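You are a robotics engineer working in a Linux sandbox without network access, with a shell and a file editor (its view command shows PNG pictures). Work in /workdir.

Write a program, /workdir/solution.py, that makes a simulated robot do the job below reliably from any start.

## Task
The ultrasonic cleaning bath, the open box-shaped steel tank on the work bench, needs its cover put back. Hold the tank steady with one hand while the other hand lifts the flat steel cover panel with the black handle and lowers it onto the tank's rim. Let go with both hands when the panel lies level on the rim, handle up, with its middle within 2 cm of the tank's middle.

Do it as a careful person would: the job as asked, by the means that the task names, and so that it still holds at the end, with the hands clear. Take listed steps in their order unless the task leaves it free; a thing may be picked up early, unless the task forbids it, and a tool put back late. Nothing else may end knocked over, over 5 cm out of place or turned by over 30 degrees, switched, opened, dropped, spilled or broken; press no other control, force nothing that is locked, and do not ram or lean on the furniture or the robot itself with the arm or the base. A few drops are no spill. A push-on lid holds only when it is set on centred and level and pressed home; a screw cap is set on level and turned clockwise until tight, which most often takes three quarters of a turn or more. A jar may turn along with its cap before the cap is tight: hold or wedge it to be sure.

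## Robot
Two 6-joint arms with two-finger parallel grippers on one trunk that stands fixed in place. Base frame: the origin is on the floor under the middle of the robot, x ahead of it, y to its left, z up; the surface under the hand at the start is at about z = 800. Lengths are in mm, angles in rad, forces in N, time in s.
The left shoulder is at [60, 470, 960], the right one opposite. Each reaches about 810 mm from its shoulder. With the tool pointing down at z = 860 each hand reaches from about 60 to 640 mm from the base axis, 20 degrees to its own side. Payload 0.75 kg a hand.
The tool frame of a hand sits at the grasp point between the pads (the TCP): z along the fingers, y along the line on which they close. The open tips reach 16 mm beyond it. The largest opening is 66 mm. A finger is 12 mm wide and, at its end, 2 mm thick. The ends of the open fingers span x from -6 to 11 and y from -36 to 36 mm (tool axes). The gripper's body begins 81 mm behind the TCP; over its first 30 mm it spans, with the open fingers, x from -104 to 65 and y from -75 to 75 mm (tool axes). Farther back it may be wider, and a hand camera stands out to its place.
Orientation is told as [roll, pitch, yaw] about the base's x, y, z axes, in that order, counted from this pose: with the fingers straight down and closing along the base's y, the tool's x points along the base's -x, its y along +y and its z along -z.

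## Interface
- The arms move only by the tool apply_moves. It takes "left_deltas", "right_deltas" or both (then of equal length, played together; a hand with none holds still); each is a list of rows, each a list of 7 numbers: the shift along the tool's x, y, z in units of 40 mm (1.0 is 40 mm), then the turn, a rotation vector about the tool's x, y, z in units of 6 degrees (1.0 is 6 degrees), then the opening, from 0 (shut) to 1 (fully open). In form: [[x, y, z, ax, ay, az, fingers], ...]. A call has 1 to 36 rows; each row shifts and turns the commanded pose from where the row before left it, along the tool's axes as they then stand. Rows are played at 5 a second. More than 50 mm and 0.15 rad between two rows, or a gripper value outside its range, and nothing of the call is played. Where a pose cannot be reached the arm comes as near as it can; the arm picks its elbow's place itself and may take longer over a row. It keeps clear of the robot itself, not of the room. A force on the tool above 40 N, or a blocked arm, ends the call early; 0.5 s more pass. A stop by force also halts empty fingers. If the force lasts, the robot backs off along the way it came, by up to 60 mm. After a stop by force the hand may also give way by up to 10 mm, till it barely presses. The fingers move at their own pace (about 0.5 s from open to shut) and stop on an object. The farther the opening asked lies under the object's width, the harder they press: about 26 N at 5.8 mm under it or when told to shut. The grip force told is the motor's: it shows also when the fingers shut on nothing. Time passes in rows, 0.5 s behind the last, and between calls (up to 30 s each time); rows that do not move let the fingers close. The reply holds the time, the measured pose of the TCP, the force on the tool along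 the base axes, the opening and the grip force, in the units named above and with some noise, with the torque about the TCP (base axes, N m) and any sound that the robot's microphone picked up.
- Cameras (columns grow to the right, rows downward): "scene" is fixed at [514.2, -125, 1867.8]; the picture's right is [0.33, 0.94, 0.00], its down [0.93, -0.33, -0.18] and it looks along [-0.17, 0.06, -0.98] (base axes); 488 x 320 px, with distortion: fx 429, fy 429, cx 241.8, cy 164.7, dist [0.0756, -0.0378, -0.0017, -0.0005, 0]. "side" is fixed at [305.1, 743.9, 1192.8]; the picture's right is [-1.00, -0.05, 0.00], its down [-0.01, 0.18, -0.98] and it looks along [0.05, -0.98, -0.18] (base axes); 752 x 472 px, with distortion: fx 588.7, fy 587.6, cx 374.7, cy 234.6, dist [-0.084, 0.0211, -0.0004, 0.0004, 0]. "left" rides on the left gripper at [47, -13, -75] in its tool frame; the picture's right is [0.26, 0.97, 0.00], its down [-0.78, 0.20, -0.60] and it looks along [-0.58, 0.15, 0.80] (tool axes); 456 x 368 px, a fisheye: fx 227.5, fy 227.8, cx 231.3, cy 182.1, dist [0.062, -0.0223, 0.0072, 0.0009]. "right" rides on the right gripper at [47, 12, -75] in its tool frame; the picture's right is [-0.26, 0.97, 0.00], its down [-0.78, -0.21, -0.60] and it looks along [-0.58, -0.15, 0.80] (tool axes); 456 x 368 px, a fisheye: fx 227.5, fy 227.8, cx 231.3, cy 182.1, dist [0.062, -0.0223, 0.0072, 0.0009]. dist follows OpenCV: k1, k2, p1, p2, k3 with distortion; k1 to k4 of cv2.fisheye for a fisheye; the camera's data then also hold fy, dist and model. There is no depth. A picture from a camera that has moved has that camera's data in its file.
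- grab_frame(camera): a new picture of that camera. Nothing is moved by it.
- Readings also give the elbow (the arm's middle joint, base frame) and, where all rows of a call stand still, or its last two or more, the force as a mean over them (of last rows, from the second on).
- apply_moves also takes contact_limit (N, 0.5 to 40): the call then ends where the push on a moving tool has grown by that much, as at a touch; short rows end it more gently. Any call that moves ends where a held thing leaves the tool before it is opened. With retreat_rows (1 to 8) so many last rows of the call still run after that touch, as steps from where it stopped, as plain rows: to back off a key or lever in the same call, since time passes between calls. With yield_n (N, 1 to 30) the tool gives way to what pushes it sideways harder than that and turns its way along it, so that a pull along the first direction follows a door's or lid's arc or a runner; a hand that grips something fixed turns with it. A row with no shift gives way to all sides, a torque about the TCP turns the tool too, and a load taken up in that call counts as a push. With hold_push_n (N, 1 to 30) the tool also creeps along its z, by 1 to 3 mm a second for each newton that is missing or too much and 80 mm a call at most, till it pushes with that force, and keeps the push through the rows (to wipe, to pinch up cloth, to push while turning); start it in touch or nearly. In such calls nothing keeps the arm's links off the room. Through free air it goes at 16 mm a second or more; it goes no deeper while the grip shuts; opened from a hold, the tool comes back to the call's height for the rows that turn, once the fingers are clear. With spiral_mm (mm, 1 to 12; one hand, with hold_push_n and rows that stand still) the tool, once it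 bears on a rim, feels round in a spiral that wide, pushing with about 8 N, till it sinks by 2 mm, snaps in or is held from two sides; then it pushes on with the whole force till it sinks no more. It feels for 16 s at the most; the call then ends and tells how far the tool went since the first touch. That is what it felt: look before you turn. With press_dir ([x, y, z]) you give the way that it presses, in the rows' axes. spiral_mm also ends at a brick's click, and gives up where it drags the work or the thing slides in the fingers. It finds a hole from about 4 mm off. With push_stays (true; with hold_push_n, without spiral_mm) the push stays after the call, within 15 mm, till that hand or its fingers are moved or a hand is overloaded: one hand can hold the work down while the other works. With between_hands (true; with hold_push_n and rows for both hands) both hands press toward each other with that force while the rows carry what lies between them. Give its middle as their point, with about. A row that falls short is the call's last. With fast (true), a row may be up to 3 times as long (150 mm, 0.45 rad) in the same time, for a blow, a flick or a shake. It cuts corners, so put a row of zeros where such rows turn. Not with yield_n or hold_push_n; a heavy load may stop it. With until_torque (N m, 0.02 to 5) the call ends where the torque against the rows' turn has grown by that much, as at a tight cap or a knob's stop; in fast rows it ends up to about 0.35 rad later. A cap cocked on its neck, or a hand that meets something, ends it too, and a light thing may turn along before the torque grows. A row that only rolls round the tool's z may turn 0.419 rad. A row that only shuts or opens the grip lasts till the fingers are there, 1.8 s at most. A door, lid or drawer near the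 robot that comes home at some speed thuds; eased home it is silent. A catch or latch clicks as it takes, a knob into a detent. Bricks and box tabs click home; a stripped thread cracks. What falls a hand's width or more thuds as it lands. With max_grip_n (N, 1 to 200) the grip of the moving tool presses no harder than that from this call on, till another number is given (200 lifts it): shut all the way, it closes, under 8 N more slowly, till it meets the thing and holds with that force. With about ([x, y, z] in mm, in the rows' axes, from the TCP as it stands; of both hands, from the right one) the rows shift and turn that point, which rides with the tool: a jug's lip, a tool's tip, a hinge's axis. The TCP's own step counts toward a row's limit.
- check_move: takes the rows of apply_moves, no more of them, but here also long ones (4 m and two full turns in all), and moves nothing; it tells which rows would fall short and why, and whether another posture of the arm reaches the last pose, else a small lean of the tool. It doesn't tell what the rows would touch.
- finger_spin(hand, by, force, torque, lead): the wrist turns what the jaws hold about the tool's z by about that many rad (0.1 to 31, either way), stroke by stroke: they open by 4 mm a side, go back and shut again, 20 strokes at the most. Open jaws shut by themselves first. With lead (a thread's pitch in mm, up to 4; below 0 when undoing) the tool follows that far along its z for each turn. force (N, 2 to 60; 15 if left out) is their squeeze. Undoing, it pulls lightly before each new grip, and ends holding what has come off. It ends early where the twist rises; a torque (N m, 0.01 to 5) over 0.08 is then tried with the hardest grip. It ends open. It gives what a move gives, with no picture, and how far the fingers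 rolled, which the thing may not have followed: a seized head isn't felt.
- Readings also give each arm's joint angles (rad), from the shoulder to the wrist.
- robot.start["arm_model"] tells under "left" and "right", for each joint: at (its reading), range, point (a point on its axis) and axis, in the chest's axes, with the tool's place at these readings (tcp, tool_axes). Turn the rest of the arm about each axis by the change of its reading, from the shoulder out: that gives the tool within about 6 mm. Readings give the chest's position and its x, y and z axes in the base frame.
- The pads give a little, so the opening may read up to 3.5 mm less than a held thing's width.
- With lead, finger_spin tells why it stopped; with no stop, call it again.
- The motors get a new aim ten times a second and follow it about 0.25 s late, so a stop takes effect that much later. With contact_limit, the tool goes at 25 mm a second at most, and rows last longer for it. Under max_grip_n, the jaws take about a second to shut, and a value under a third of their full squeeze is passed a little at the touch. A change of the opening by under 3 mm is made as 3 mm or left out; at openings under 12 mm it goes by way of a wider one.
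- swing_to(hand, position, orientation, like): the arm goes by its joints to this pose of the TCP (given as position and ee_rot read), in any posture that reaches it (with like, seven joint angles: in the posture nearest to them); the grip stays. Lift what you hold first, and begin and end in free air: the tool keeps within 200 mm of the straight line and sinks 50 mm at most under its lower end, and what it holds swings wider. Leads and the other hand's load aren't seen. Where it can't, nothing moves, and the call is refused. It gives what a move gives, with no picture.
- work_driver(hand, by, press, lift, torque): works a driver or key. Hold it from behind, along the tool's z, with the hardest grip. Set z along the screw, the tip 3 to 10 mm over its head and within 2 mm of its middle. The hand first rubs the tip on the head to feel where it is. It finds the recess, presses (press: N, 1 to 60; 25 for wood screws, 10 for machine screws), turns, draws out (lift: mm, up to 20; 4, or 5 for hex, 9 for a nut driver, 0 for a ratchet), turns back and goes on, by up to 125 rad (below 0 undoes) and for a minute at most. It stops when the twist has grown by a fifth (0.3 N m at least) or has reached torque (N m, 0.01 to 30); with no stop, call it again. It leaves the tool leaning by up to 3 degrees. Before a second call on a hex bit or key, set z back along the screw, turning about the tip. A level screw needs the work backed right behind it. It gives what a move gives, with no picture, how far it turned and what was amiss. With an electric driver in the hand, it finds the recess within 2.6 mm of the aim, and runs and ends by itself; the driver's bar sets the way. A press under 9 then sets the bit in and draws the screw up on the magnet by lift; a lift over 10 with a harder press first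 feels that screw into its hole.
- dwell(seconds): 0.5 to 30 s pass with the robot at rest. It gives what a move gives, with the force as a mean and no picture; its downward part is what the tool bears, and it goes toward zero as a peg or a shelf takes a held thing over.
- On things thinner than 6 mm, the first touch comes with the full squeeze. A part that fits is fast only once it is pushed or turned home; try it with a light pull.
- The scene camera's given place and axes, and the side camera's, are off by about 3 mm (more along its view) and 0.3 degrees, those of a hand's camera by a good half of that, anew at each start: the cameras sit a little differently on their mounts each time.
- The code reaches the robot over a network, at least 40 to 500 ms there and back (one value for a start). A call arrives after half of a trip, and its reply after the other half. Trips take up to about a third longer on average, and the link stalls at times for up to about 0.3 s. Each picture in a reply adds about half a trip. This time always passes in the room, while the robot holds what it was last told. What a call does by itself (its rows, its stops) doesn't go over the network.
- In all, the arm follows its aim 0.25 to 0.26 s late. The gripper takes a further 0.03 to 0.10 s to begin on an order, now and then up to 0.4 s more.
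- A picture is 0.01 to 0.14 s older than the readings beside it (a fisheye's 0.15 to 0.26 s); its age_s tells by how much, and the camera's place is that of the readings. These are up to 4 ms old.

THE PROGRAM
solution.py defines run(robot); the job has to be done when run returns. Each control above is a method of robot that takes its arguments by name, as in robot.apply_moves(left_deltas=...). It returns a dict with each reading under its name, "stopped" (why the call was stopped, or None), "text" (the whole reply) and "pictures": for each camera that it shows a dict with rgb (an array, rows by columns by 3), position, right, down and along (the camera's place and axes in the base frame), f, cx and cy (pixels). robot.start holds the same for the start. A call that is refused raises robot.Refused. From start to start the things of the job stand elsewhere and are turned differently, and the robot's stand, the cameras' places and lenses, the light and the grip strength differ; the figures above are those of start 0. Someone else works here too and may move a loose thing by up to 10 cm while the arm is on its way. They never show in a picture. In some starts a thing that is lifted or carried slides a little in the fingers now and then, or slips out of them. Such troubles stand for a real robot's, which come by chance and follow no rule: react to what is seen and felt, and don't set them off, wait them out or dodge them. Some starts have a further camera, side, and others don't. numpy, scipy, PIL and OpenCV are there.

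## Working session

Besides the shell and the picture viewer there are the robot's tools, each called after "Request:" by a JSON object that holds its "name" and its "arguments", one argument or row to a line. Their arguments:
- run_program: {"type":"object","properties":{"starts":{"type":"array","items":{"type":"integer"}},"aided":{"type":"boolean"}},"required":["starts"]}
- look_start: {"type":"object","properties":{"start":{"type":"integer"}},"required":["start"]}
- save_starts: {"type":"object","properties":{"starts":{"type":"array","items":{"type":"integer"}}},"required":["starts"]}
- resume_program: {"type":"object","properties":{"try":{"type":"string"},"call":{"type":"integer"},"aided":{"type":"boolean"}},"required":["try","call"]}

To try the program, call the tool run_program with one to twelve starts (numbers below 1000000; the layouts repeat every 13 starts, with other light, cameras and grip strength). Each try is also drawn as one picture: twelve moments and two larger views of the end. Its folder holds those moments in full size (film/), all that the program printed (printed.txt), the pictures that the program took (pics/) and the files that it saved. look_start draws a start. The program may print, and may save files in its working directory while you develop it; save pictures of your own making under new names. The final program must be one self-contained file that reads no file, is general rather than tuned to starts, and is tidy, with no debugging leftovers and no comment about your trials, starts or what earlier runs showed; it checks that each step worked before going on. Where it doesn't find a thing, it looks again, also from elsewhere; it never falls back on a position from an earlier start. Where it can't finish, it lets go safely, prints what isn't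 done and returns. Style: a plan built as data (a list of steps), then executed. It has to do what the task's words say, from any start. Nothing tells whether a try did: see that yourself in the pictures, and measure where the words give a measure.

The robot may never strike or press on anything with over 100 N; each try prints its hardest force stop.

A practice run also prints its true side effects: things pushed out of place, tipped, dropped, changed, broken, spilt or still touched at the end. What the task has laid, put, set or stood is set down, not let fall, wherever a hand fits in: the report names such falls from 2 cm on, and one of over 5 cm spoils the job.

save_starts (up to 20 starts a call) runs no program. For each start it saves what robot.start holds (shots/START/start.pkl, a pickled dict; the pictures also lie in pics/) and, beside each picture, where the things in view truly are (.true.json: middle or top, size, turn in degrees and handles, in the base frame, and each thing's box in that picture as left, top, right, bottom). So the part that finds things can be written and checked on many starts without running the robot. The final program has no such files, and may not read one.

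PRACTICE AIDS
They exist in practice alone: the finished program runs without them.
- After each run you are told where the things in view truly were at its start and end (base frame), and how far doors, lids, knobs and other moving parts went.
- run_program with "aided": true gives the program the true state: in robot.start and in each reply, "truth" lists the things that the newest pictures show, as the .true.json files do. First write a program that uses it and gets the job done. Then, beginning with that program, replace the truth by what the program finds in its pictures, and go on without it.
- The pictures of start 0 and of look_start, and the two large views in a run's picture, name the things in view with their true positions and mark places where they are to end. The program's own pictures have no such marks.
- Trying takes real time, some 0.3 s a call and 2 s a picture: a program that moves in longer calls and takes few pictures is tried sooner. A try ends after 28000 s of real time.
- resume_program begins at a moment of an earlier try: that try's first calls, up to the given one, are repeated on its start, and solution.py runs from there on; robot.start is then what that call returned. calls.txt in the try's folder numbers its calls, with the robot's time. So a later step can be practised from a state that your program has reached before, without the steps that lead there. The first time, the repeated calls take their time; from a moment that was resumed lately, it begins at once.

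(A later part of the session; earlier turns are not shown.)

```bash
cd /workdir && ls && cat build.sh && wc -l dev/*.py solution.py && cat dev/p1_base.py dev/p2_vision.py
```

```text
build.sh
dev
pics
runs
shots
solution.py
start0
summ.py
trace.txt
#!/bin/bash
cd /workdir
cat dev/p1_base.py dev/p2_vision.py dev/p3_plan.py dev/p4_motion.py dev/p5_steps.py > solution.py
if [ "$1" != final ]; then echo "TRUTH_STEPS = '$1'.split(',')" >> solution.py; cat dev/debug.py >> solution.py; fi
python -c "import solution"
    12 dev/cam.py
    64 dev/debug.py
    34 dev/e1.py
    55 dev/e2.py
    26 dev/e3.py
    27 dev/kin.py
    35 dev/lib0.py
   144 dev/p1_base.py
   292 dev/p2_vision.py
   152 dev/p3_plan.py
   155 dev/p4_motion.py
   404 dev/p5_steps.py
    12 dev/t1.py
    12 dev/t2.py
    15 dev/t3.py
    16 dev/t4.py
    11 dev/t5.py
    20 dev/t6.py
    32 dev/vis.py
  1212 solution.py
  2730 total
"""Puts the cover back on the ultrasonic bath.

The left hand holds the tank by a vertical corner, below the rim. The right hand
takes the cover by its handle, slanted far enough to reach over the tank, and
lowers it onto the rim. Lengths are in mm and angles in rad, in the base frame.
"""
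import copy
import itertools
from collections import namedtuple
from dataclasses import dataclass

import cv2
import numpy as np
from scipy.spatial.transform import Rotation

DEG = np.pi / 180
UP = np.array([0.0, 0.0, 1.0])

# The work.
BENCH_Z = 800.0
TANK_HALF = np.array([135.0, 88.0])
OPENING_HALF = np.array([107.0, 60.0])
TANK_HEIGHT = 180.0
TANK_FEET = 8.0
RIM_Z = BENCH_Z + TANK_HEIGHT
LID_HALF = np.array([131.0, 84.0])
PLATE = 5.0
BAR_HEIGHT = 26.5
BAR_RADIUS = 3.4
HANDLE_LINE = np.array([[x, 0.0, z] for x, z in (
    (-41, 6), (-37, 18), (-33, 24), (-27, BAR_HEIGHT),
    (27, BAR_HEIGHT), (33, 24), (37, 18), (41, 6))])

# The robot.
FINGERS_DOWN = np.diag([-1.0, 1.0, -1.0])
FULL_GAP = 66.0
TIP = 16.0
WRIST = 200.0
STAND_FRONT, STAND_TOP = 172.0, 833.0


class Trouble(Exception):
    """A step did not work."""


# ---------------------------------------------------------------- geometry

@dataclass(frozen=True)
class Pose:
    p: np.ndarray
    R: np.ndarray

    def __matmul__(self, other):
        return Pose(self.p + self.R @ other.p, self.R @ other.R)

    def inverse(self):
        return Pose(-self.R.T @ self.p, self.R.T)

    def apply(self, points):
        return np.asarray(points) @ self.R.T + self.p

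    def shifted(self, by):
        return Pose(self.p + by, self.R)

    @property
    def yaw(self):
        return np.arctan2(self.R[1, 0], self.R[0, 0])

    @property
    def tilt(self):
        return np.arccos(np.clip(self.R[2, 2], -1, 1))


def turn(axis, angle):
    return Rotation.from_rotvec(np.asarray(axis, float) * angle).as_matrix()


def rotvec(R):
    return Rotation.from_matrix(R).as_rotvec()


def level_pose(x, y, z, yaw):
    return Pose(np.array([x, y, z], float), turn(UP, yaw))


def unit(v):
    return v / (np.linalg.norm(v, axis=-1, keepdims=True) + 1e-12)


def wrap(angle, period=2 * np.pi):
    return (angle + period / 2) % period - period / 2


def box(xs, ys, zs):
    return np.array(list(itertools.product(xs, ys, zs)), float)


def with_midpoints(corners):
    first, second = np.triu_indices(len(corners))
    return (corners[first] + corners[second]) / 2


def rod(start, end, radius):
    cube = box(*[(-radius, radius)] * 3)
    return np.vstack([start + cube, end + cube])


def finger_parts(gap):
    """Both fingers as convex solids in the tool frame."""
    inner = gap / 2
    finger = np.vstack([box((-3, 11), (inner, inner + 2), (TIP,)),
                        box((-28, 32), (inner + 4, inner + 27), (-45,)),
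                        box((-22, 26), (inner + 5, inner + 28), (-81,))])
    return [finger, finger * [1, -1, 1]]


def palm_parts(hand):
    """Rail, wrist housing, bracket and camera as convex solids in the tool frame."""
    side = 1 if hand == "right" else -1
    return [box((-22, 24), (-75, 75), (-81, -105)),
            box((-33, 25), (-40, 40), (-105, -WRIST - 20)),
            box((-112, -35), (-22, 22), (-102, -142)),
            np.array([[53, 12 * side, -81]]) + 13 * np.vstack([np.eye(3), -np.eye(3)])]


def tank_corners(tank):
    return tank.apply(box(TANK_HALF[:1] * [-1, 1], TANK_HALF[1:] * [-1, 1], (0, TANK_HEIGHT)))


def distance_to_tank(tank, points):
    """Distance of points from the tank's outside; zero within."""
    local = tank.inverse().apply(points) - [0, 0, TANK_HEIGHT / 2]
    beyond = np.abs(local) - [*TANK_HALF, TANK_HEIGHT / 2]
    return np.linalg.norm(np.maximum(beyond, 0), axis=-1)


def on_rim(lid):
    return lid.p[2] > BENCH_Z + TANK_HEIGHT / 2


def tool_pose(reading, hand):
    angles = Rotation.from_euler("xyz", reading[f"{hand}_ee_rot"])
    return Pose(np.array(reading[f"{hand}_position"], float), angles.as_matrix() @ FINGERS_DOWN)


# ------------------------------------------------------------------ vision

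class Outline:
    """Points on a thing's edges, with their directions and the faces that meet there."""

    def __init__(self, edges, spacing, has_handle):
        points, tangents, faces = [], [], []
        for start, end, normals in edges:
            on_edge = spread_along(np.array(start), np.array(end), spacing)
            points += list(on_edge)
            tangents += [unit(np.subtract(end, start))] * len(on_edge)
            faces += [normals] * len(on_edge)
        self.points, self.tangents, self.faces = (np.array(a, float) for a in (points, tangents, faces))
        self.has_handle = has_handle

    def facing(self, eye):
        """The points that show from eye, given in the thing's frame, their directions, and which are the handle's."""
        shows = (np.einsum("nkj,nj->nk", self.faces, unit(eye - self.points)) > 0.03).any(axis=1)
        points, tangents = [self.points[shows]], [self.tangents[shows]]
        if self.has_handle:
            across = BAR_RADIUS * unit(np.cross(HANDLE_TANGENTS, HANDLE_POINTS - eye))
            points += [HANDLE_POINTS + across, HANDLE_POINTS - across]
            tangents += [HANDLE_TANGENTS, -HANDLE_TANGENTS]
        points = np.vstack(points)
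        return points, np.vstack(tangents), np.arange(len(points)) >= shows.sum()


def spread_along(start, end, spacing):
    count = max(1, round(np.linalg.norm(end - start) / spacing))
    return start + np.outer((np.arange(count) + 0.5) / count, end - start)


def rectangle_edges(half, z, top, walls):
    corners = [np.array([sx * half[0], sy * half[1], z]) for sx, sy in ((1, 1), (-1, 1), (-1, -1), (1, -1))]
    for start, end in zip(corners, corners[1:] + corners[:1]):
        wall = unit(np.cross(end - start, UP))
        yield start, end, (top if top is not None else wall, wall if walls else top)


def tank_edges():
    yield from rectangle_edges(TANK_HALF, TANK_HEIGHT, UP, walls=True)
    yield from rectangle_edges(OPENING_HALF, TANK_HEIGHT, UP, walls=False)


def tank_side_edges():
    yield from rectangle_edges(TANK_HALF, TANK_FEET, None, walls=True)
    for sx, sy in itertools.product((-1, 1), repeat=2):
        x, y = (TANK_HALF - 1) * [sx, sy]
        yield (x, y, TANK_FEET), (x, y, TANK_HEIGHT), ((sx, 0, 0), (0, sy, 0))


HANDLE_PIECES = [spread_along(a, b, 5) for a, b in zip(HANDLE_LINE, HANDLE_LINE[1:])]
HANDLE_POINTS = np.vstack(HANDLE_PIECES)
HANDLE_TANGENTS = np.repeat(unit(np.diff(HANDLE_LINE, axis=0)), [len(p) for p in HANDLE_PIECES], axis=0)
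RIM = Outline(tank_edges(), 10, has_handle=False)
TANK = Outline([*tank_edges(), *tank_side_edges()], 7, has_handle=False)
LID = Outline(rectangle_edges(LID_HALF, PLATE, UP, walls=False), 6, has_handle=True)


@dataclass
class Sighting:
    pose: Pose
    shown: int = 0          # how many of the outline's points are in view
    match: float = 0.0      # the share of them that lie on an edge in the picture
    handle: float = 0.0     # the same share among the handle's points
    merit: float = -np.inf


def sample(image, pixels):
    pixels = np.asarray(pixels, np.float32)
    grid = pixels.reshape(len(pixels), -1, 2)
    values = cv2.remap(image, grid, None, cv2.INTER_LINEAR, borderMode=cv2.BORDER_CONSTANT)
    return values.reshape(pixels.shape[:-1] + image.shape[2:])


def edge_field(tones, clear, faint):
    """Edge strength, from 0 to 1, times the cosine and sine of twice the edge's normal."""
    gx = cv2.Sobel(tones, cv2.CV_32F, 1, 0) / 8
    gy = cv2.Sobel(tones, cv2.CV_32F, 0, 1) / 8
    xx, yy, xy = (gx * gx).sum(2), (gy * gy).sum(2), (gx * gy).sum(2)
    return np.dstack([xx - yy, 2 * xy]) * (clear / (xx + yy + faint ** 2))[..., None]


def doubled(normals):
    x, y = normals[..., 0], normals[..., 1]
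    return np.stack([x * x - y * y, 2 * x * y], axis=-1)


def distinct_best(pixels, scores, count):
    """Indices of the best trials, leaving out those that look like a better one."""
    chosen, left = [], np.argsort(-scores)[:400]
    while len(left) and len(chosen) < count:
        chosen.append(left[0])
        left = left[np.median(np.linalg.norm(pixels[left] - pixels[left[0]], axis=2), axis=1) > 6]
    return chosen


class View:
    """One picture, with what the given solids hide masked out."""

    def __init__(self, picture, solids):
        self.picture = picture
        self.eye = np.asarray(picture["position"], float)
        self.axes = np.array([picture[k] for k in ("right", "down", "along")], float)
        logs = np.log(cv2.GaussianBlur(picture["rgb"].astype(np.float32), (0, 0), 0.7) + 12)
        self.light = logs.mean(axis=2)
        self.warmth = logs[..., 0] - logs[..., 2]
        self.greenness = logs[..., 1] - self.light
        self.tones = np.dstack([self.light, 1.2 * self.warmth])
        self.matt = cv2.morphologyEx(self.light, cv2.MORPH_OPEN, np.ones((7 if picture.get("model") == "fisheye" else 1,) * 2))
        self.clear = self._unhidden(solids)

    def behind(self, *solids):
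        """The same view with these solids masked out as well."""
        view = copy.copy(self)
        view.clear = self.clear * self._unhidden(solids)
        return view

    def project(self, points):
        camera = self.picture
        x, y, z = np.moveaxis((points - self.eye) @ self.axes.T, -1, 0)
        k = camera.get("dist", np.zeros(5))
        if camera.get("model") == "fisheye":
            radius = np.hypot(x, y) + 1e-9
            angle = np.minimum(np.arctan2(radius, z), 1.7)
            square = angle * angle
            scale = angle * (1 + square * (k[0] + square * (k[1] + square * (k[2] + square * k[3])))) / radius
            u, v = x * scale, y * scale
        else:
            x, y = x / np.maximum(z, 1), y / np.maximum(z, 1)
            square = np.minimum(x * x + y * y, 1.2)
            scale = 1 + square * (k[0] + square * (k[1] + square * k[4]))
            u = x * scale + 2 * k[2] * x * y + k[3] * (square + 2 * x * x)
            v = y * scale + 2 * k[3] * x * y + k[2] * (square + 2 * y * y)
        return np.stack([camera["cx"] + camera["f"] * u, camera["cy"] + camera.get("fy", camera["f"]) * v], axis=-1)

    def _unhidden(self, solids):
        hidden = np.zeros(self.light.shape, np.uint8)
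        for solid in solids:
            points = with_midpoints(solid)
            points = points[unit(points - self.eye) @ self.axes[2] > 0.15]
            if len(points) >= 3:
                pixels = np.clip(self.project(points), -3000, 3000).astype(np.int32)
                cv2.fillConvexPoly(hidden, cv2.convexHull(pixels), 1)
        if self.picture.get("model") == "fisheye":
            rows, columns = np.indices(hidden.shape)
            hidden[np.hypot(columns - self.picture["cx"], rows - self.picture["cy"]) > 1.06 * self.picture["f"]] = 1
        hidden[[0, -1], :] = hidden[:, [0, -1]] = 1
        return 1 - cv2.dilate(hidden, np.ones((7, 7), np.uint8)).astype(np.float32)

    def search(self, outline, z, region, count=4):
        """Likely level poses of a thing that stands at height z within region (x0, x1, y0, y1)."""
        cell, reach = 3.0, 54
        xs = np.arange(region[0] - reach * cell, region[1] + reach * cell, cell)
        ys = np.arange(region[2] - reach * cell, region[3] + reach * cell, cell)

        def from_above(image, height):
            return sample(image, self.project(np.dstack([*np.meshgrid(xs, ys), np.full((len(ys), len(xs)), height)])))

        def response(image, points, weights):
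            kernel = np.zeros((2 * reach + 1,) * 2, np.float32)
            columns, rows = np.round(points[:, :2] / cell).astype(int).T + reach
            np.add.at(kernel, (rows, columns), weights / len(points))
            return cv2.filter2D(image, -1, kernel, borderType=cv2.BORDER_CONSTANT)

        top = z + outline.points[0, 2]
        field = edge_field(from_above(self.tones, top), (from_above(self.clear, top) > 0.99).astype(np.float32), 0.04)
        field = cv2.GaussianBlur(field, (0, 0), 1.0)
        if outline.has_handle:
            dark = cv2.morphologyEx(from_above(self.light, z + BAR_HEIGHT), cv2.MORPH_BLACKHAT, np.ones((7, 7)))
            dark = np.minimum(dark / 0.6, 1) * from_above(self.clear, z + BAR_HEIGHT)
            dark = cv2.GaussianBlur(dark, (0, 0), 1.0)
        best, best_yaw = np.full(field.shape[:2], -1.0), np.zeros(field.shape[:2])
        for yaw in np.arange(0, 180, 3) * DEG:
            R = turn(UP, yaw)
            normals = doubled(np.cross(outline.tangents, UP) @ R.T)
            score = sum(response(field[..., i], outline.points @ R.T, normals[:, i]) for i in range(2))
            if outline.has_handle:
                score += 0.4 * response(dark, HANDLE_POINTS @ R.T, 1.0)
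            best_yaw[score > best] = yaw
            best = np.maximum(best, score)
        best, best_yaw = best[reach:-reach, reach:-reach], best_yaw[reach:-reach, reach:-reach]
        poses = []
        for _ in range(count):
            row, column = np.unravel_index(best.argmax(), best.shape)
            poses.append(level_pose(xs[column + reach], ys[row + reach], z, best_yaw[row, column]))
            best[max(row - 4, 0):row + 5, max(column - 4, 0):column + 5] = -1
        return poses

    def fit(self, outline, guess, doubt, frame=None, trials=0):
        """The pose near guess that lays the outline on the picture's edges.

        doubt holds how far the guess may be off: three shifts along the frame's axes and three turns about them.
        """
        doubt = np.asarray(doubt, float)
        frame = frame or guess

        def moved(errors, points):
            errors = np.atleast_2d(errors) * doubt
            turns = Rotation.from_rotvec(errors[:, 3:] @ frame.R.T).as_matrix()
            return (points - frame.p) @ turns.transpose(0, 2, 1) + frame.apply(errors[:, :3])[:, None]

        def pose_of(error):
            return Pose(moved(error, guess.p[None])[0, 0], turn(frame.R @ (error * doubt)[3:], 1) @ guess.R)

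        def traced(error):
            points, tangents, on_handle = outline.facing(pose_of(error).inverse().apply(self.eye))
            points, tangents = guess.apply(points), tangents @ guess.R.T
            pixels = self.project(moved(error, points)[0])
            along = unit(self.project(moved(error, points + tangents)[0]) - pixels)
            return points, pixels, along[:, ::-1] * [1, -1], on_handle

        def refined(error):
            for reach in (7, 5, 3, 2, 2):
                trace = traced(error)
                shown = sample(self.clear, trace[1]) > 0.99
                if shown.sum() < 12:
                    return Sighting(guess)
                points, pixels, normals, on_handle = (values[shown] for values in trace)
                pixels_per_mm = self.picture["f"] / np.linalg.norm(points - self.eye, axis=1)
                stride = np.clip(0.7 * pixels_per_mm * on_handle, 1, 3)[:, None]
                offsets, strength = self._nearest_edges(pixels, normals * stride, on_handle, reach)
                nudged = self.project(moved(error + 0.01 * np.eye(6), points))
                slopes = ((nudged - pixels) * normals / stride).sum(axis=2).T / 0.01
                step = np.zeros(6)
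                for _ in range(4):
                    misfit = offsets - slopes @ step
                    weights = (0.3 + 0.5 * on_handle) * strength / (1 + (misfit / (0.3 * reach)) ** 2) ** 2
                    information = slopes.T @ (slopes * weights[:, None]) + np.eye(6)
                    step = np.linalg.solve(information, slopes.T @ (weights * offsets) - error)
                error = error + step
            on_edge = (np.abs(misfit) < 1.2) & (strength > 0.3)
            handle = on_edge[on_handle].sum() / max(on_handle.sum(), 4)
            merit = (strength * on_edge).sum() + 30 * handle - 0.5 * error @ error
            return Sighting(pose_of(error), len(points), on_edge.mean(), handle, merit)

        starts = [np.zeros(6)]
        if trials:
            points, _, normals, _ = traced(starts[0])
            points, normals = points[::2], normals[::2]
            field = cv2.GaussianBlur(edge_field(self.tones, self.clear, 0.03), (0, 0), 3.0)
            random = np.random.default_rng(0)
            errors = random.normal(size=(trials, 6))
            for scatter in (0.3, 0.12, 0.0):
                pixels = self.project(moved(errors, points))
                scores = (sample(field, pixels) * doubled(normals)).sum(axis=(1, 2)) - 0.05 * (errors ** 2).sum(axis=1)
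                leaders = errors[distinct_best(pixels, scores, 12)]
                around = leaders[:, None] + scatter * random.normal(size=(len(leaders), trials // 24, 6))
                errors = np.vstack([leaders, around.reshape(-1, 6)])
            starts += list(leaders[:8])
        return max(map(refined, starts), key=lambda sighting: sighting.merit)

    def clutter(self, near):
        """A function that tells how surely points are seen against something other than bare bench."""
        xs, ys = np.meshgrid(np.arange(STAND_FRONT + 40, 600, 10), np.arange(-300, 300, 10) + near.p[1])
        pixels = self.project(np.dstack([xs, ys, np.full(xs.shape, BENCH_Z)]))
        colours = np.dstack([self.light, self.warmth, self.greenness])
        bench = np.median(sample(colours, pixels)[sample(self.clear, pixels) > 0.99], axis=0)
        light, warmth, greenness = np.moveaxis(colours - bench, -1, 0)
        odd = (light < -1.0) | (warmth > 0.35) | (np.abs(greenness) > 0.12) | ((warmth < -0.3) & (light < -0.3))
        odd = cv2.morphologyEx((odd * self.clear).astype(np.float32), cv2.MORPH_OPEN, np.ones((3, 3)))
        odd = cv2.GaussianBlur(cv2.dilate(odd, np.ones((7, 7))), (0, 0), 3)

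        def at(points):
            pixels = self.project(points)
            in_view = sample(np.ones_like(odd), pixels)
            return sample(odd, pixels) + 0.25 * (1 - in_view)

        return at

    def _nearest_edges(self, pixels, normals, on_handle, reach):
        """For each point, the offset along its normal to the most fitting edge, and that edge's strength.

        The handle's edges count only where they lead from dark to light.
        """
        offsets = np.arange(-reach - 1.5, reach + 2, 0.5)
        across = pixels[:, None] + offsets[:, None] * normals[:, None]
        along = normals[:, None, ::-1] * [1, -1]
        profile = sum(sample(self.tones, across + shift * along) for shift in (-1.5, 0, 1.5)) / 3
        slope = np.linalg.norm(profile[:, 4:] - profile[:, :-4], axis=2) / 2
        profile = sample(self.matt, across)
        slope[on_handle] = np.maximum(profile[:, 4:] - profile[:, :-4] - 0.1, 0)[on_handle] / 4
        left, middle, right = slope[:, :-2], slope[:, 1:-1], slope[:, 2:]
        offsets = offsets[3:-3]
        strength = middle ** 2 / (middle ** 2 + 0.025 ** 2) * (middle >= left) * (middle >= right)
        strength *= sample(self.clear, across[:, 3:-3])
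        choice = (strength * middle ** 0.3 * np.exp(-0.5 * (offsets / reach) ** 2)).argmax(axis=1)
        pick = np.arange(len(pixels)), choice
        bend = left[pick] - 2 * middle[pick] + right[pick]
        fine = 0.25 * (left[pick] - right[pick]) / np.minimum(bend, -1e-6)
        return offsets[choice] + np.clip(fine, -0.25, 0.25), strength[pick]
```

```bash
cd /workdir && cat dev/p3_plan.py dev/p4_motion.py
```

```text
# ------------------------------------------------------- choosing the grip

ARM_SPAN = 605.0        # shoulder to wrist, with the elbow straight
EASY_SPAN = 562.0       # beyond this the elbow's friction swamps the force reading
LONGEST_SPAN = 590.0
CARRY_Z = RIM_Z + 65
HOVER = 28.0
OFF_BAR = 25.0          # how far back the fingers are clear of the handle
NARROW_GAP = 14.0
STAND = box((-250, STAND_FRONT + 40), (-620, 620), (BENCH_Z - 20, STAND_TOP))
LID_SOLID = box(LID_HALF[:1] * [-1, 1], LID_HALF[1:] * [-1, 1], (0, BAR_HEIGHT))
PALM_POINTS = np.unique(np.vstack([with_midpoints(part) for part in palm_parts("right")]), axis=0)

Posture = namedtuple("Posture", "span bend forearm_roll hand_roll forearm")
Route = namedtuple("Route", "cost grip lid seat")


def roll_along(start, end, axis):
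    """The angle from start to end about axis, kept continuous back from the last pose of a route."""
    angles = np.arctan2((np.cross(start, end) * axis).sum(-1), (start * end).sum(-1))
    return np.unwrap(angles[..., ::-1])[..., ::-1]


def posture(shoulder, positions, rotations):
    """How the arm stands along routes of tool poses."""
    across, along = rotations[..., 1], rotations[..., 2]
    reach = positions - WRIST * along - shoulder
    span = np.linalg.norm(reach, axis=-1)
    heading = np.arctan2(reach[..., 1], reach[..., 0])
    slope = np.arcsin(reach[..., 2] / span) - np.arccos(np.minimum(span / ARM_SPAN, 1))
    forearm = np.stack([np.cos(slope) * np.cos(heading), np.cos(slope) * np.sin(heading), np.sin(slope)], axis=-1)
    elbow_axis = np.stack([-np.sin(heading), np.cos(heading), 0 * heading], axis=-1)
    wrist_axis = unit(np.cross(forearm, along))
    bend = np.arccos(np.clip((forearm * along).sum(-1), -1, 1))
    return Posture(span, bend, roll_along(elbow_axis, wrist_axis, forearm), roll_along(wrist_axis, across, along), forearm)


class Grip:
    """The hand on the handle: leaning along the bar, rolled about it, and set off from its middle.

    The fingertips go down to just above the plate, so that the bar can slide far before it is lost.
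    """

    def __init__(self, lean, roll, offset):
        self.lean, self.roll, self.offset = lean, roll, offset
        # Both in the cover's frame. The bar's y is the line of closing, its z the way off it.
        self.bar = Pose(np.array([offset, 0, BAR_HEIGHT]), turn([1, 0, 0], roll))
        self.retreat = self.bar.R[:, 2]
        tool = self.bar @ Pose(np.zeros(3), turn([0, 1, 0], -lean) @ FINGERS_DOWN)
        lowest = tool.apply(np.vstack(finger_parts(NARROW_GAP)))[:, 2].min()
        self.tool = tool.shifted((PLATE + 1 - lowest) / self.retreat[2] * self.retreat)

    def backed(self, lid, distance):
        """The tool's pose that far back from the grip."""
        return lid @ self.tool.shifted(distance * self.retreat)

    def gap(self, distance):
        """The widest useful opening at which, that far back, the lower finger still clears the plate."""
        return min(NARROW_GAP + 2 * distance / np.tan(max(abs(self.roll), 0.3)), 56.0)


GRIPS = [grip for grip in itertools.starmap(Grip, itertools.product(
             np.arange(4, 59, 3) * DEG, np.arange(-42, 19, 3) * DEG, (0, -6, -12, -18)))
         if grip.tool.apply(PALM_POINTS)[:, 2].min() > PLATE + 4]


def seat_on(tank, shoulder):
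    """The cover's pose on the rim, with its x pointing away from the shoulder."""
    away = (tank.p - shoulder) @ tank.R[:, 0] > 0
    return level_pose(*tank.p[:2], RIM_Z, tank.yaw + (0 if away else np.pi))


def bearing(shoulder, pose):
    """The pose's yaw, unwrapped about the arm's heading towards it."""
    heading = np.arctan2(*(pose.p - shoulder)[1::-1])
    return heading + wrap(pose.yaw - heading)


def lift_path(lid, tank):
    """The cover's poses from where it lies up to carrying height, drawing away from the tank's wall."""
    if on_rim(lid):
        aside = -30 * lid.R[:, 0]
    else:
        edge = lid.apply(LID.points)
        room = distance_to_tank(tank, edge)
        nearest = tank.inverse().apply(edge[room.argmin()])[:2]
        wall = np.argmax(np.abs(nearest) - TANK_HALF)
        aside = tank.R[:, wall] * np.sign(nearest[wall]) * max(0, 45 - room.min())
    return [lid.shifted(HOVER * UP), lid.shifted(aside + 55 * UP),
            level_pose(*(lid.p + aside)[:2], CARRY_Z, lid.yaw)]


def carry_path(start, end, shoulder):
    """The cover's poses at carrying height from above start to above end."""
    first, last = bearing(shoulder, start), bearing(shoulder, end)
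    return [level_pose(*(start.p + share * (end.p - start.p))[:2], CARRY_Z, first + share * (last - first))
            for share in np.linspace(0, 1, 11)[1:]]


def just_before(seat, shoulder):
    return seat.shifted(-35 * unit(seat.p - shoulder))


def choose_route(lid, tank, shoulder, clutter):
    """The cheapest grip that clears the surroundings, with the cover's poses at both ends of its way.

    Where no such grip reaches the tank's middle, the way ends on the rim short of it;
    there the hand is free to take a grip that does.
    """
    in_lid, turns = np.array([g.tool.p for g in GRIPS]), np.array([g.tool.R for g in GRIPS])
    retreats = np.array([g.retreat for g in GRIPS])
    awkwardness = np.array([(g.lean / (45 * DEG)) ** 4 + (g.roll / (30 * DEG)) ** 2 + (g.offset / 12) ** 2 for g in GRIPS])

    def tools(poses, back=0.0):
        positions = np.stack([pose.apply(in_lid + back * retreats) for pose in poses], axis=1)
        return positions, np.stack([pose.R @ turns for pose in poses], axis=1)

    def short_of(values, least, scale):
        return (np.maximum(least - values, 0).reshape(len(GRIPS), -1).max(axis=1) / scale) ** 2

    def strain(poses):
        arm = posture(shoulder, *tools(poses))
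        return (short_of(-arm.span, -EASY_SPAN, 9) + short_of(arm.span, 190, 10)
                + short_of(arm.bend, 0.45, 0.1) + short_of(-arm.bend, -1.85, 0.08)
                + short_of(-abs(arm.forearm_roll), -2.5, 0.06) + short_of(-abs(arm.hand_roll), -2.6, 0.05))

    def crowding(pose, back, room):
        positions, rotations = tools([pose], back)
        wrist = positions - WRIST * rotations[..., 2]
        bones = wrist - posture(shoulder, positions, rotations).forearm * np.array([[40], [90], [140]])
        forearm = (bones[:, :, None] + box(*[(-25, 25)] * 3)).reshape(len(GRIPS), -1, 3)
        points = np.concatenate([PALM_POINTS @ rotations[:, 0].transpose(0, 2, 1) + positions, forearm], axis=1)
        over_stand = np.hypot(np.maximum(points[..., 0] - STAND_FRONT, 0), np.maximum(points[..., 2] - STAND_TOP, 0))
        beyond_lid = (np.abs(pose.inverse().apply(points)[..., :2]) > LID_HALF - 10).any(axis=-1)
        among_things = clutter(points) * beyond_lid * (points[..., 2] < RIM_Z + 20)
        return (short_of(over_stand, 30, 6) + short_of(distance_to_tank(tank, points), room, 5)
                + 60 * among_things.max(axis=1) ** 2)

    middle = seat_on(tank, shoulder)
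    routes = []
    for start in (lid, lid @ level_pose(0, 0, 0, np.pi)):
        low, over, high = lift_path(start, tank)
        rising = [start.shifted(-10 * UP), low, over, high.shifted((over.p - high.p) / 2), high]
        at_start = awkwardness if on_rim(lid) else awkwardness + crowding(start, 0, 24) + crowding(over, OFF_BAR, 35)
        for shortfall, penalty in ((0, 0), (40, 7), (75, 9))[:1 if on_rim(lid) else None]:
            seat = middle.shifted(-shortfall * middle.R[:, 0])
            way = [*rising, *carry_path(high, just_before(seat, shoulder), shoulder), seat.shifted(HOVER * UP)]
            cost = at_start + strain(way) + penalty
            routes.append(Route(cost.min(), GRIPS[cost.argmin()], start, seat))
    return min(routes, key=lambda route: route.cost)


# ------------------------------------------------------------------ motion

ROWS_PER_CALL = 32
SAG = 7.0
FREE_Z = 1110.0


def subdivided(start, aims, pace):
    """Poses from start through the aims, at most pace apart."""
    track = []
    for aim in aims:
        change = rotvec(aim.R @ start.R.T)
        count = int(np.ceil(max(np.linalg.norm(aim.p - start.p), 250 * np.linalg.norm(change), 1e-6) / pace))
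        track += [Pose(start.p + share * (aim.p - start.p), turn(change, share) @ start.R)
                  for share in np.arange(1, count + 1) / count]
        start = aim
    return track


class Arm:
    """One arm: its readings, what it was last told, and its way back out from among things."""

    def __init__(self, rig, name):
        self.rig, self.name = rig, name
        self.shoulder = np.add(rig.reading["chest position"], rig.reading["arm_model"][name]["point"][1])
        self.command = self.pose
        self.wanted_gap = FULL_GAP
        self.way_out = []

    @property
    def pose(self):
        return tool_pose(self.rig.reading, self.name)

    @property
    def gap(self):
        return self.rig.reading[f"{self.name}_finger_gap"]

    @property
    def squeeze(self):
        return self.rig.reading[f"{self.name}_grasp_force"]

    def span(self, pose):
        return np.linalg.norm(pose.apply([0, 0, -WRIST]) - self.shoulder)

    def drawn_in(self, pose, span):
        """The pose, shifted level towards the shoulder as far as this span demands."""
        reach = pose.apply([0, 0, -WRIST]) - self.shoulder
        excess = np.linalg.norm(reach[:2]) - np.sqrt(max(span ** 2 - reach[2] ** 2, 0))
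        return pose.shifted(-max(excess, 0) * unit(reach * [1, 1, 0]))

    def aloft(self, pose):
        """The pose, raised into free air and within easy reach."""
        return self.drawn_in(pose.shifted(max(FREE_Z - pose.p[2], 0) * UP), 510)

    def solids(self, camera):
        """The parts of the arm that can hide something from that camera."""
        parts = finger_parts(self.gap) + palm_parts(self.name)[:1 if camera == self.name else None]
        solids = [self.pose.apply(part) for part in parts]
        if camera != self.name:
            elbow = np.array(self.rig.reading[f"{self.name}_elbow"])
            solids += [rod(self.pose.apply([0, 0, -WRIST]), elbow, 32), rod(elbow, self.shoulder, 32)]
        return solids

    def order(self, control, **arguments):
        """Calls a control that moves this arm; raises Trouble unless it ran to its end."""
        stopped = self.rig.call(control, **arguments)
        if stopped:
            self.command = self.pose
            raise Trouble(f"the {self.name} arm stopped ({stopped})")

    def play(self, track, rest, **options):
        """Plays the poses as rows, then rests for so many rows."""
        opening = float(np.clip(self.wanted_gap / FULL_GAP, 0, 1))
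        rows = []
        for pose in track + [track[-1] if track else self.command] * rest:
            step = self.command.inverse() @ pose
            rows.append([*(step.p / 40).tolist(), *(rotvec(step.R) / (6 * DEG)).tolist(), opening])
            self.command = pose
        self.order("apply_moves", **{f"{self.name}_deltas": rows}, **options)

    def follow(self, aims, pace):
        track = subdivided(self.command, [self.drawn_in(aim, LONGEST_SPAN) for aim in aims], pace)
        while track:
            part, track = track[:ROWS_PER_CALL], track[ROWS_PER_CALL:]
            self.play(part, rest=0 if track else 1)

    def travel(self, path, pace=28):
        """Moves through the poses, allowing only for the arm's sag."""
        self.follow([pose.shifted(SAG * UP) for pose in path], pace)

    def miss(self, target):
        """How far the measured pose is from target, a turn counting as it would 120 mm away."""
        return max(np.linalg.norm(target.p - self.pose.p), 120 * np.linalg.norm(rotvec(target.R @ self.pose.R.T)))

    def steer(self, target, tolerance=2.0, pace=10, rounds=4):
        """Brings the measured pose to target, making up for the soft joints."""
        for _ in range(rounds):
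            if self.miss(target) < tolerance:
                return
            lag = np.clip(self.command.p - self.pose.p, -20, (20, 20, 50))
            self.follow([Pose(target.p + lag, target.R @ self.pose.R.T @ self.command.R)], pace)

    def start_rising(self):
        """Winds the shoulder up against its friction until the tool begins to rise."""
        start = self.pose
        reach = (start.p - self.shoulder) * [1, 1, 0]
        R = turn(unit(np.cross(reach, UP)), 5 / np.linalg.norm(reach))
        for _ in range(14):
            self.follow([Pose(self.shoulder + R @ (self.command.p - self.shoulder), R @ self.command.R)], pace=10)
            if self.pose.p[2] > start.p[2] + 2.5:
                return
        raise Trouble(f"the {self.name} hand does not come up")

    def swing(self, pose, like=None):
        """Goes to the pose by the joints; unless told otherwise, with the elbow up and the wrist bent down."""
        if like is None:
            arm = posture(self.shoulder, pose.p[None], pose.R[None])
            heading = np.arctan2(arm.forearm[0, 1], arm.forearm[0, 0])
            like = (heading, 0, 0, 1.6, arm.forearm_roll[0], arm.bend[0], arm.hand_roll[0])
        angles = Rotation.from_matrix(pose.R @ FINGERS_DOWN).as_euler("xyz")
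        self.command = pose
        self.order("swing_to", hand=self.name, position=pose.p.tolist(), orientation=angles.tolist(),
                   like=[float(angle) for angle in like])

    def set_gap(self, gap, rest=4, **options):
        self.wanted_gap = gap
        self.play([], rest, **options)

    def back_out(self):
        while self.way_out:
            self.steer(self.way_out.pop(0), tolerance=8, pace=12, rounds=2)


class Rig:
    """The robot, with its newest readings."""

    def __init__(self, robot):
        self.robot = robot
        self.reading = dict(robot.start)
        self.left, self.right = Arm(self, "left"), Arm(self, "right")

    def call(self, control, **arguments):
        """Calls a control; returns why it did not run to its end, or None."""
        try:
            reply = getattr(self.robot, control)(**arguments)
        except self.robot.Refused as refusal:
            return f"refused: {refusal}"
        self.reading.update(reply)
        return reply["stopped"] or ("out of reach" if "out of reach" in reply["text"] else None)

    def look(self, camera):
        picture = self.robot.grab_frame(camera=camera)["pictures"][camera]
        return View(picture, self.left.solids(camera) + self.right.solids(camera))
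```

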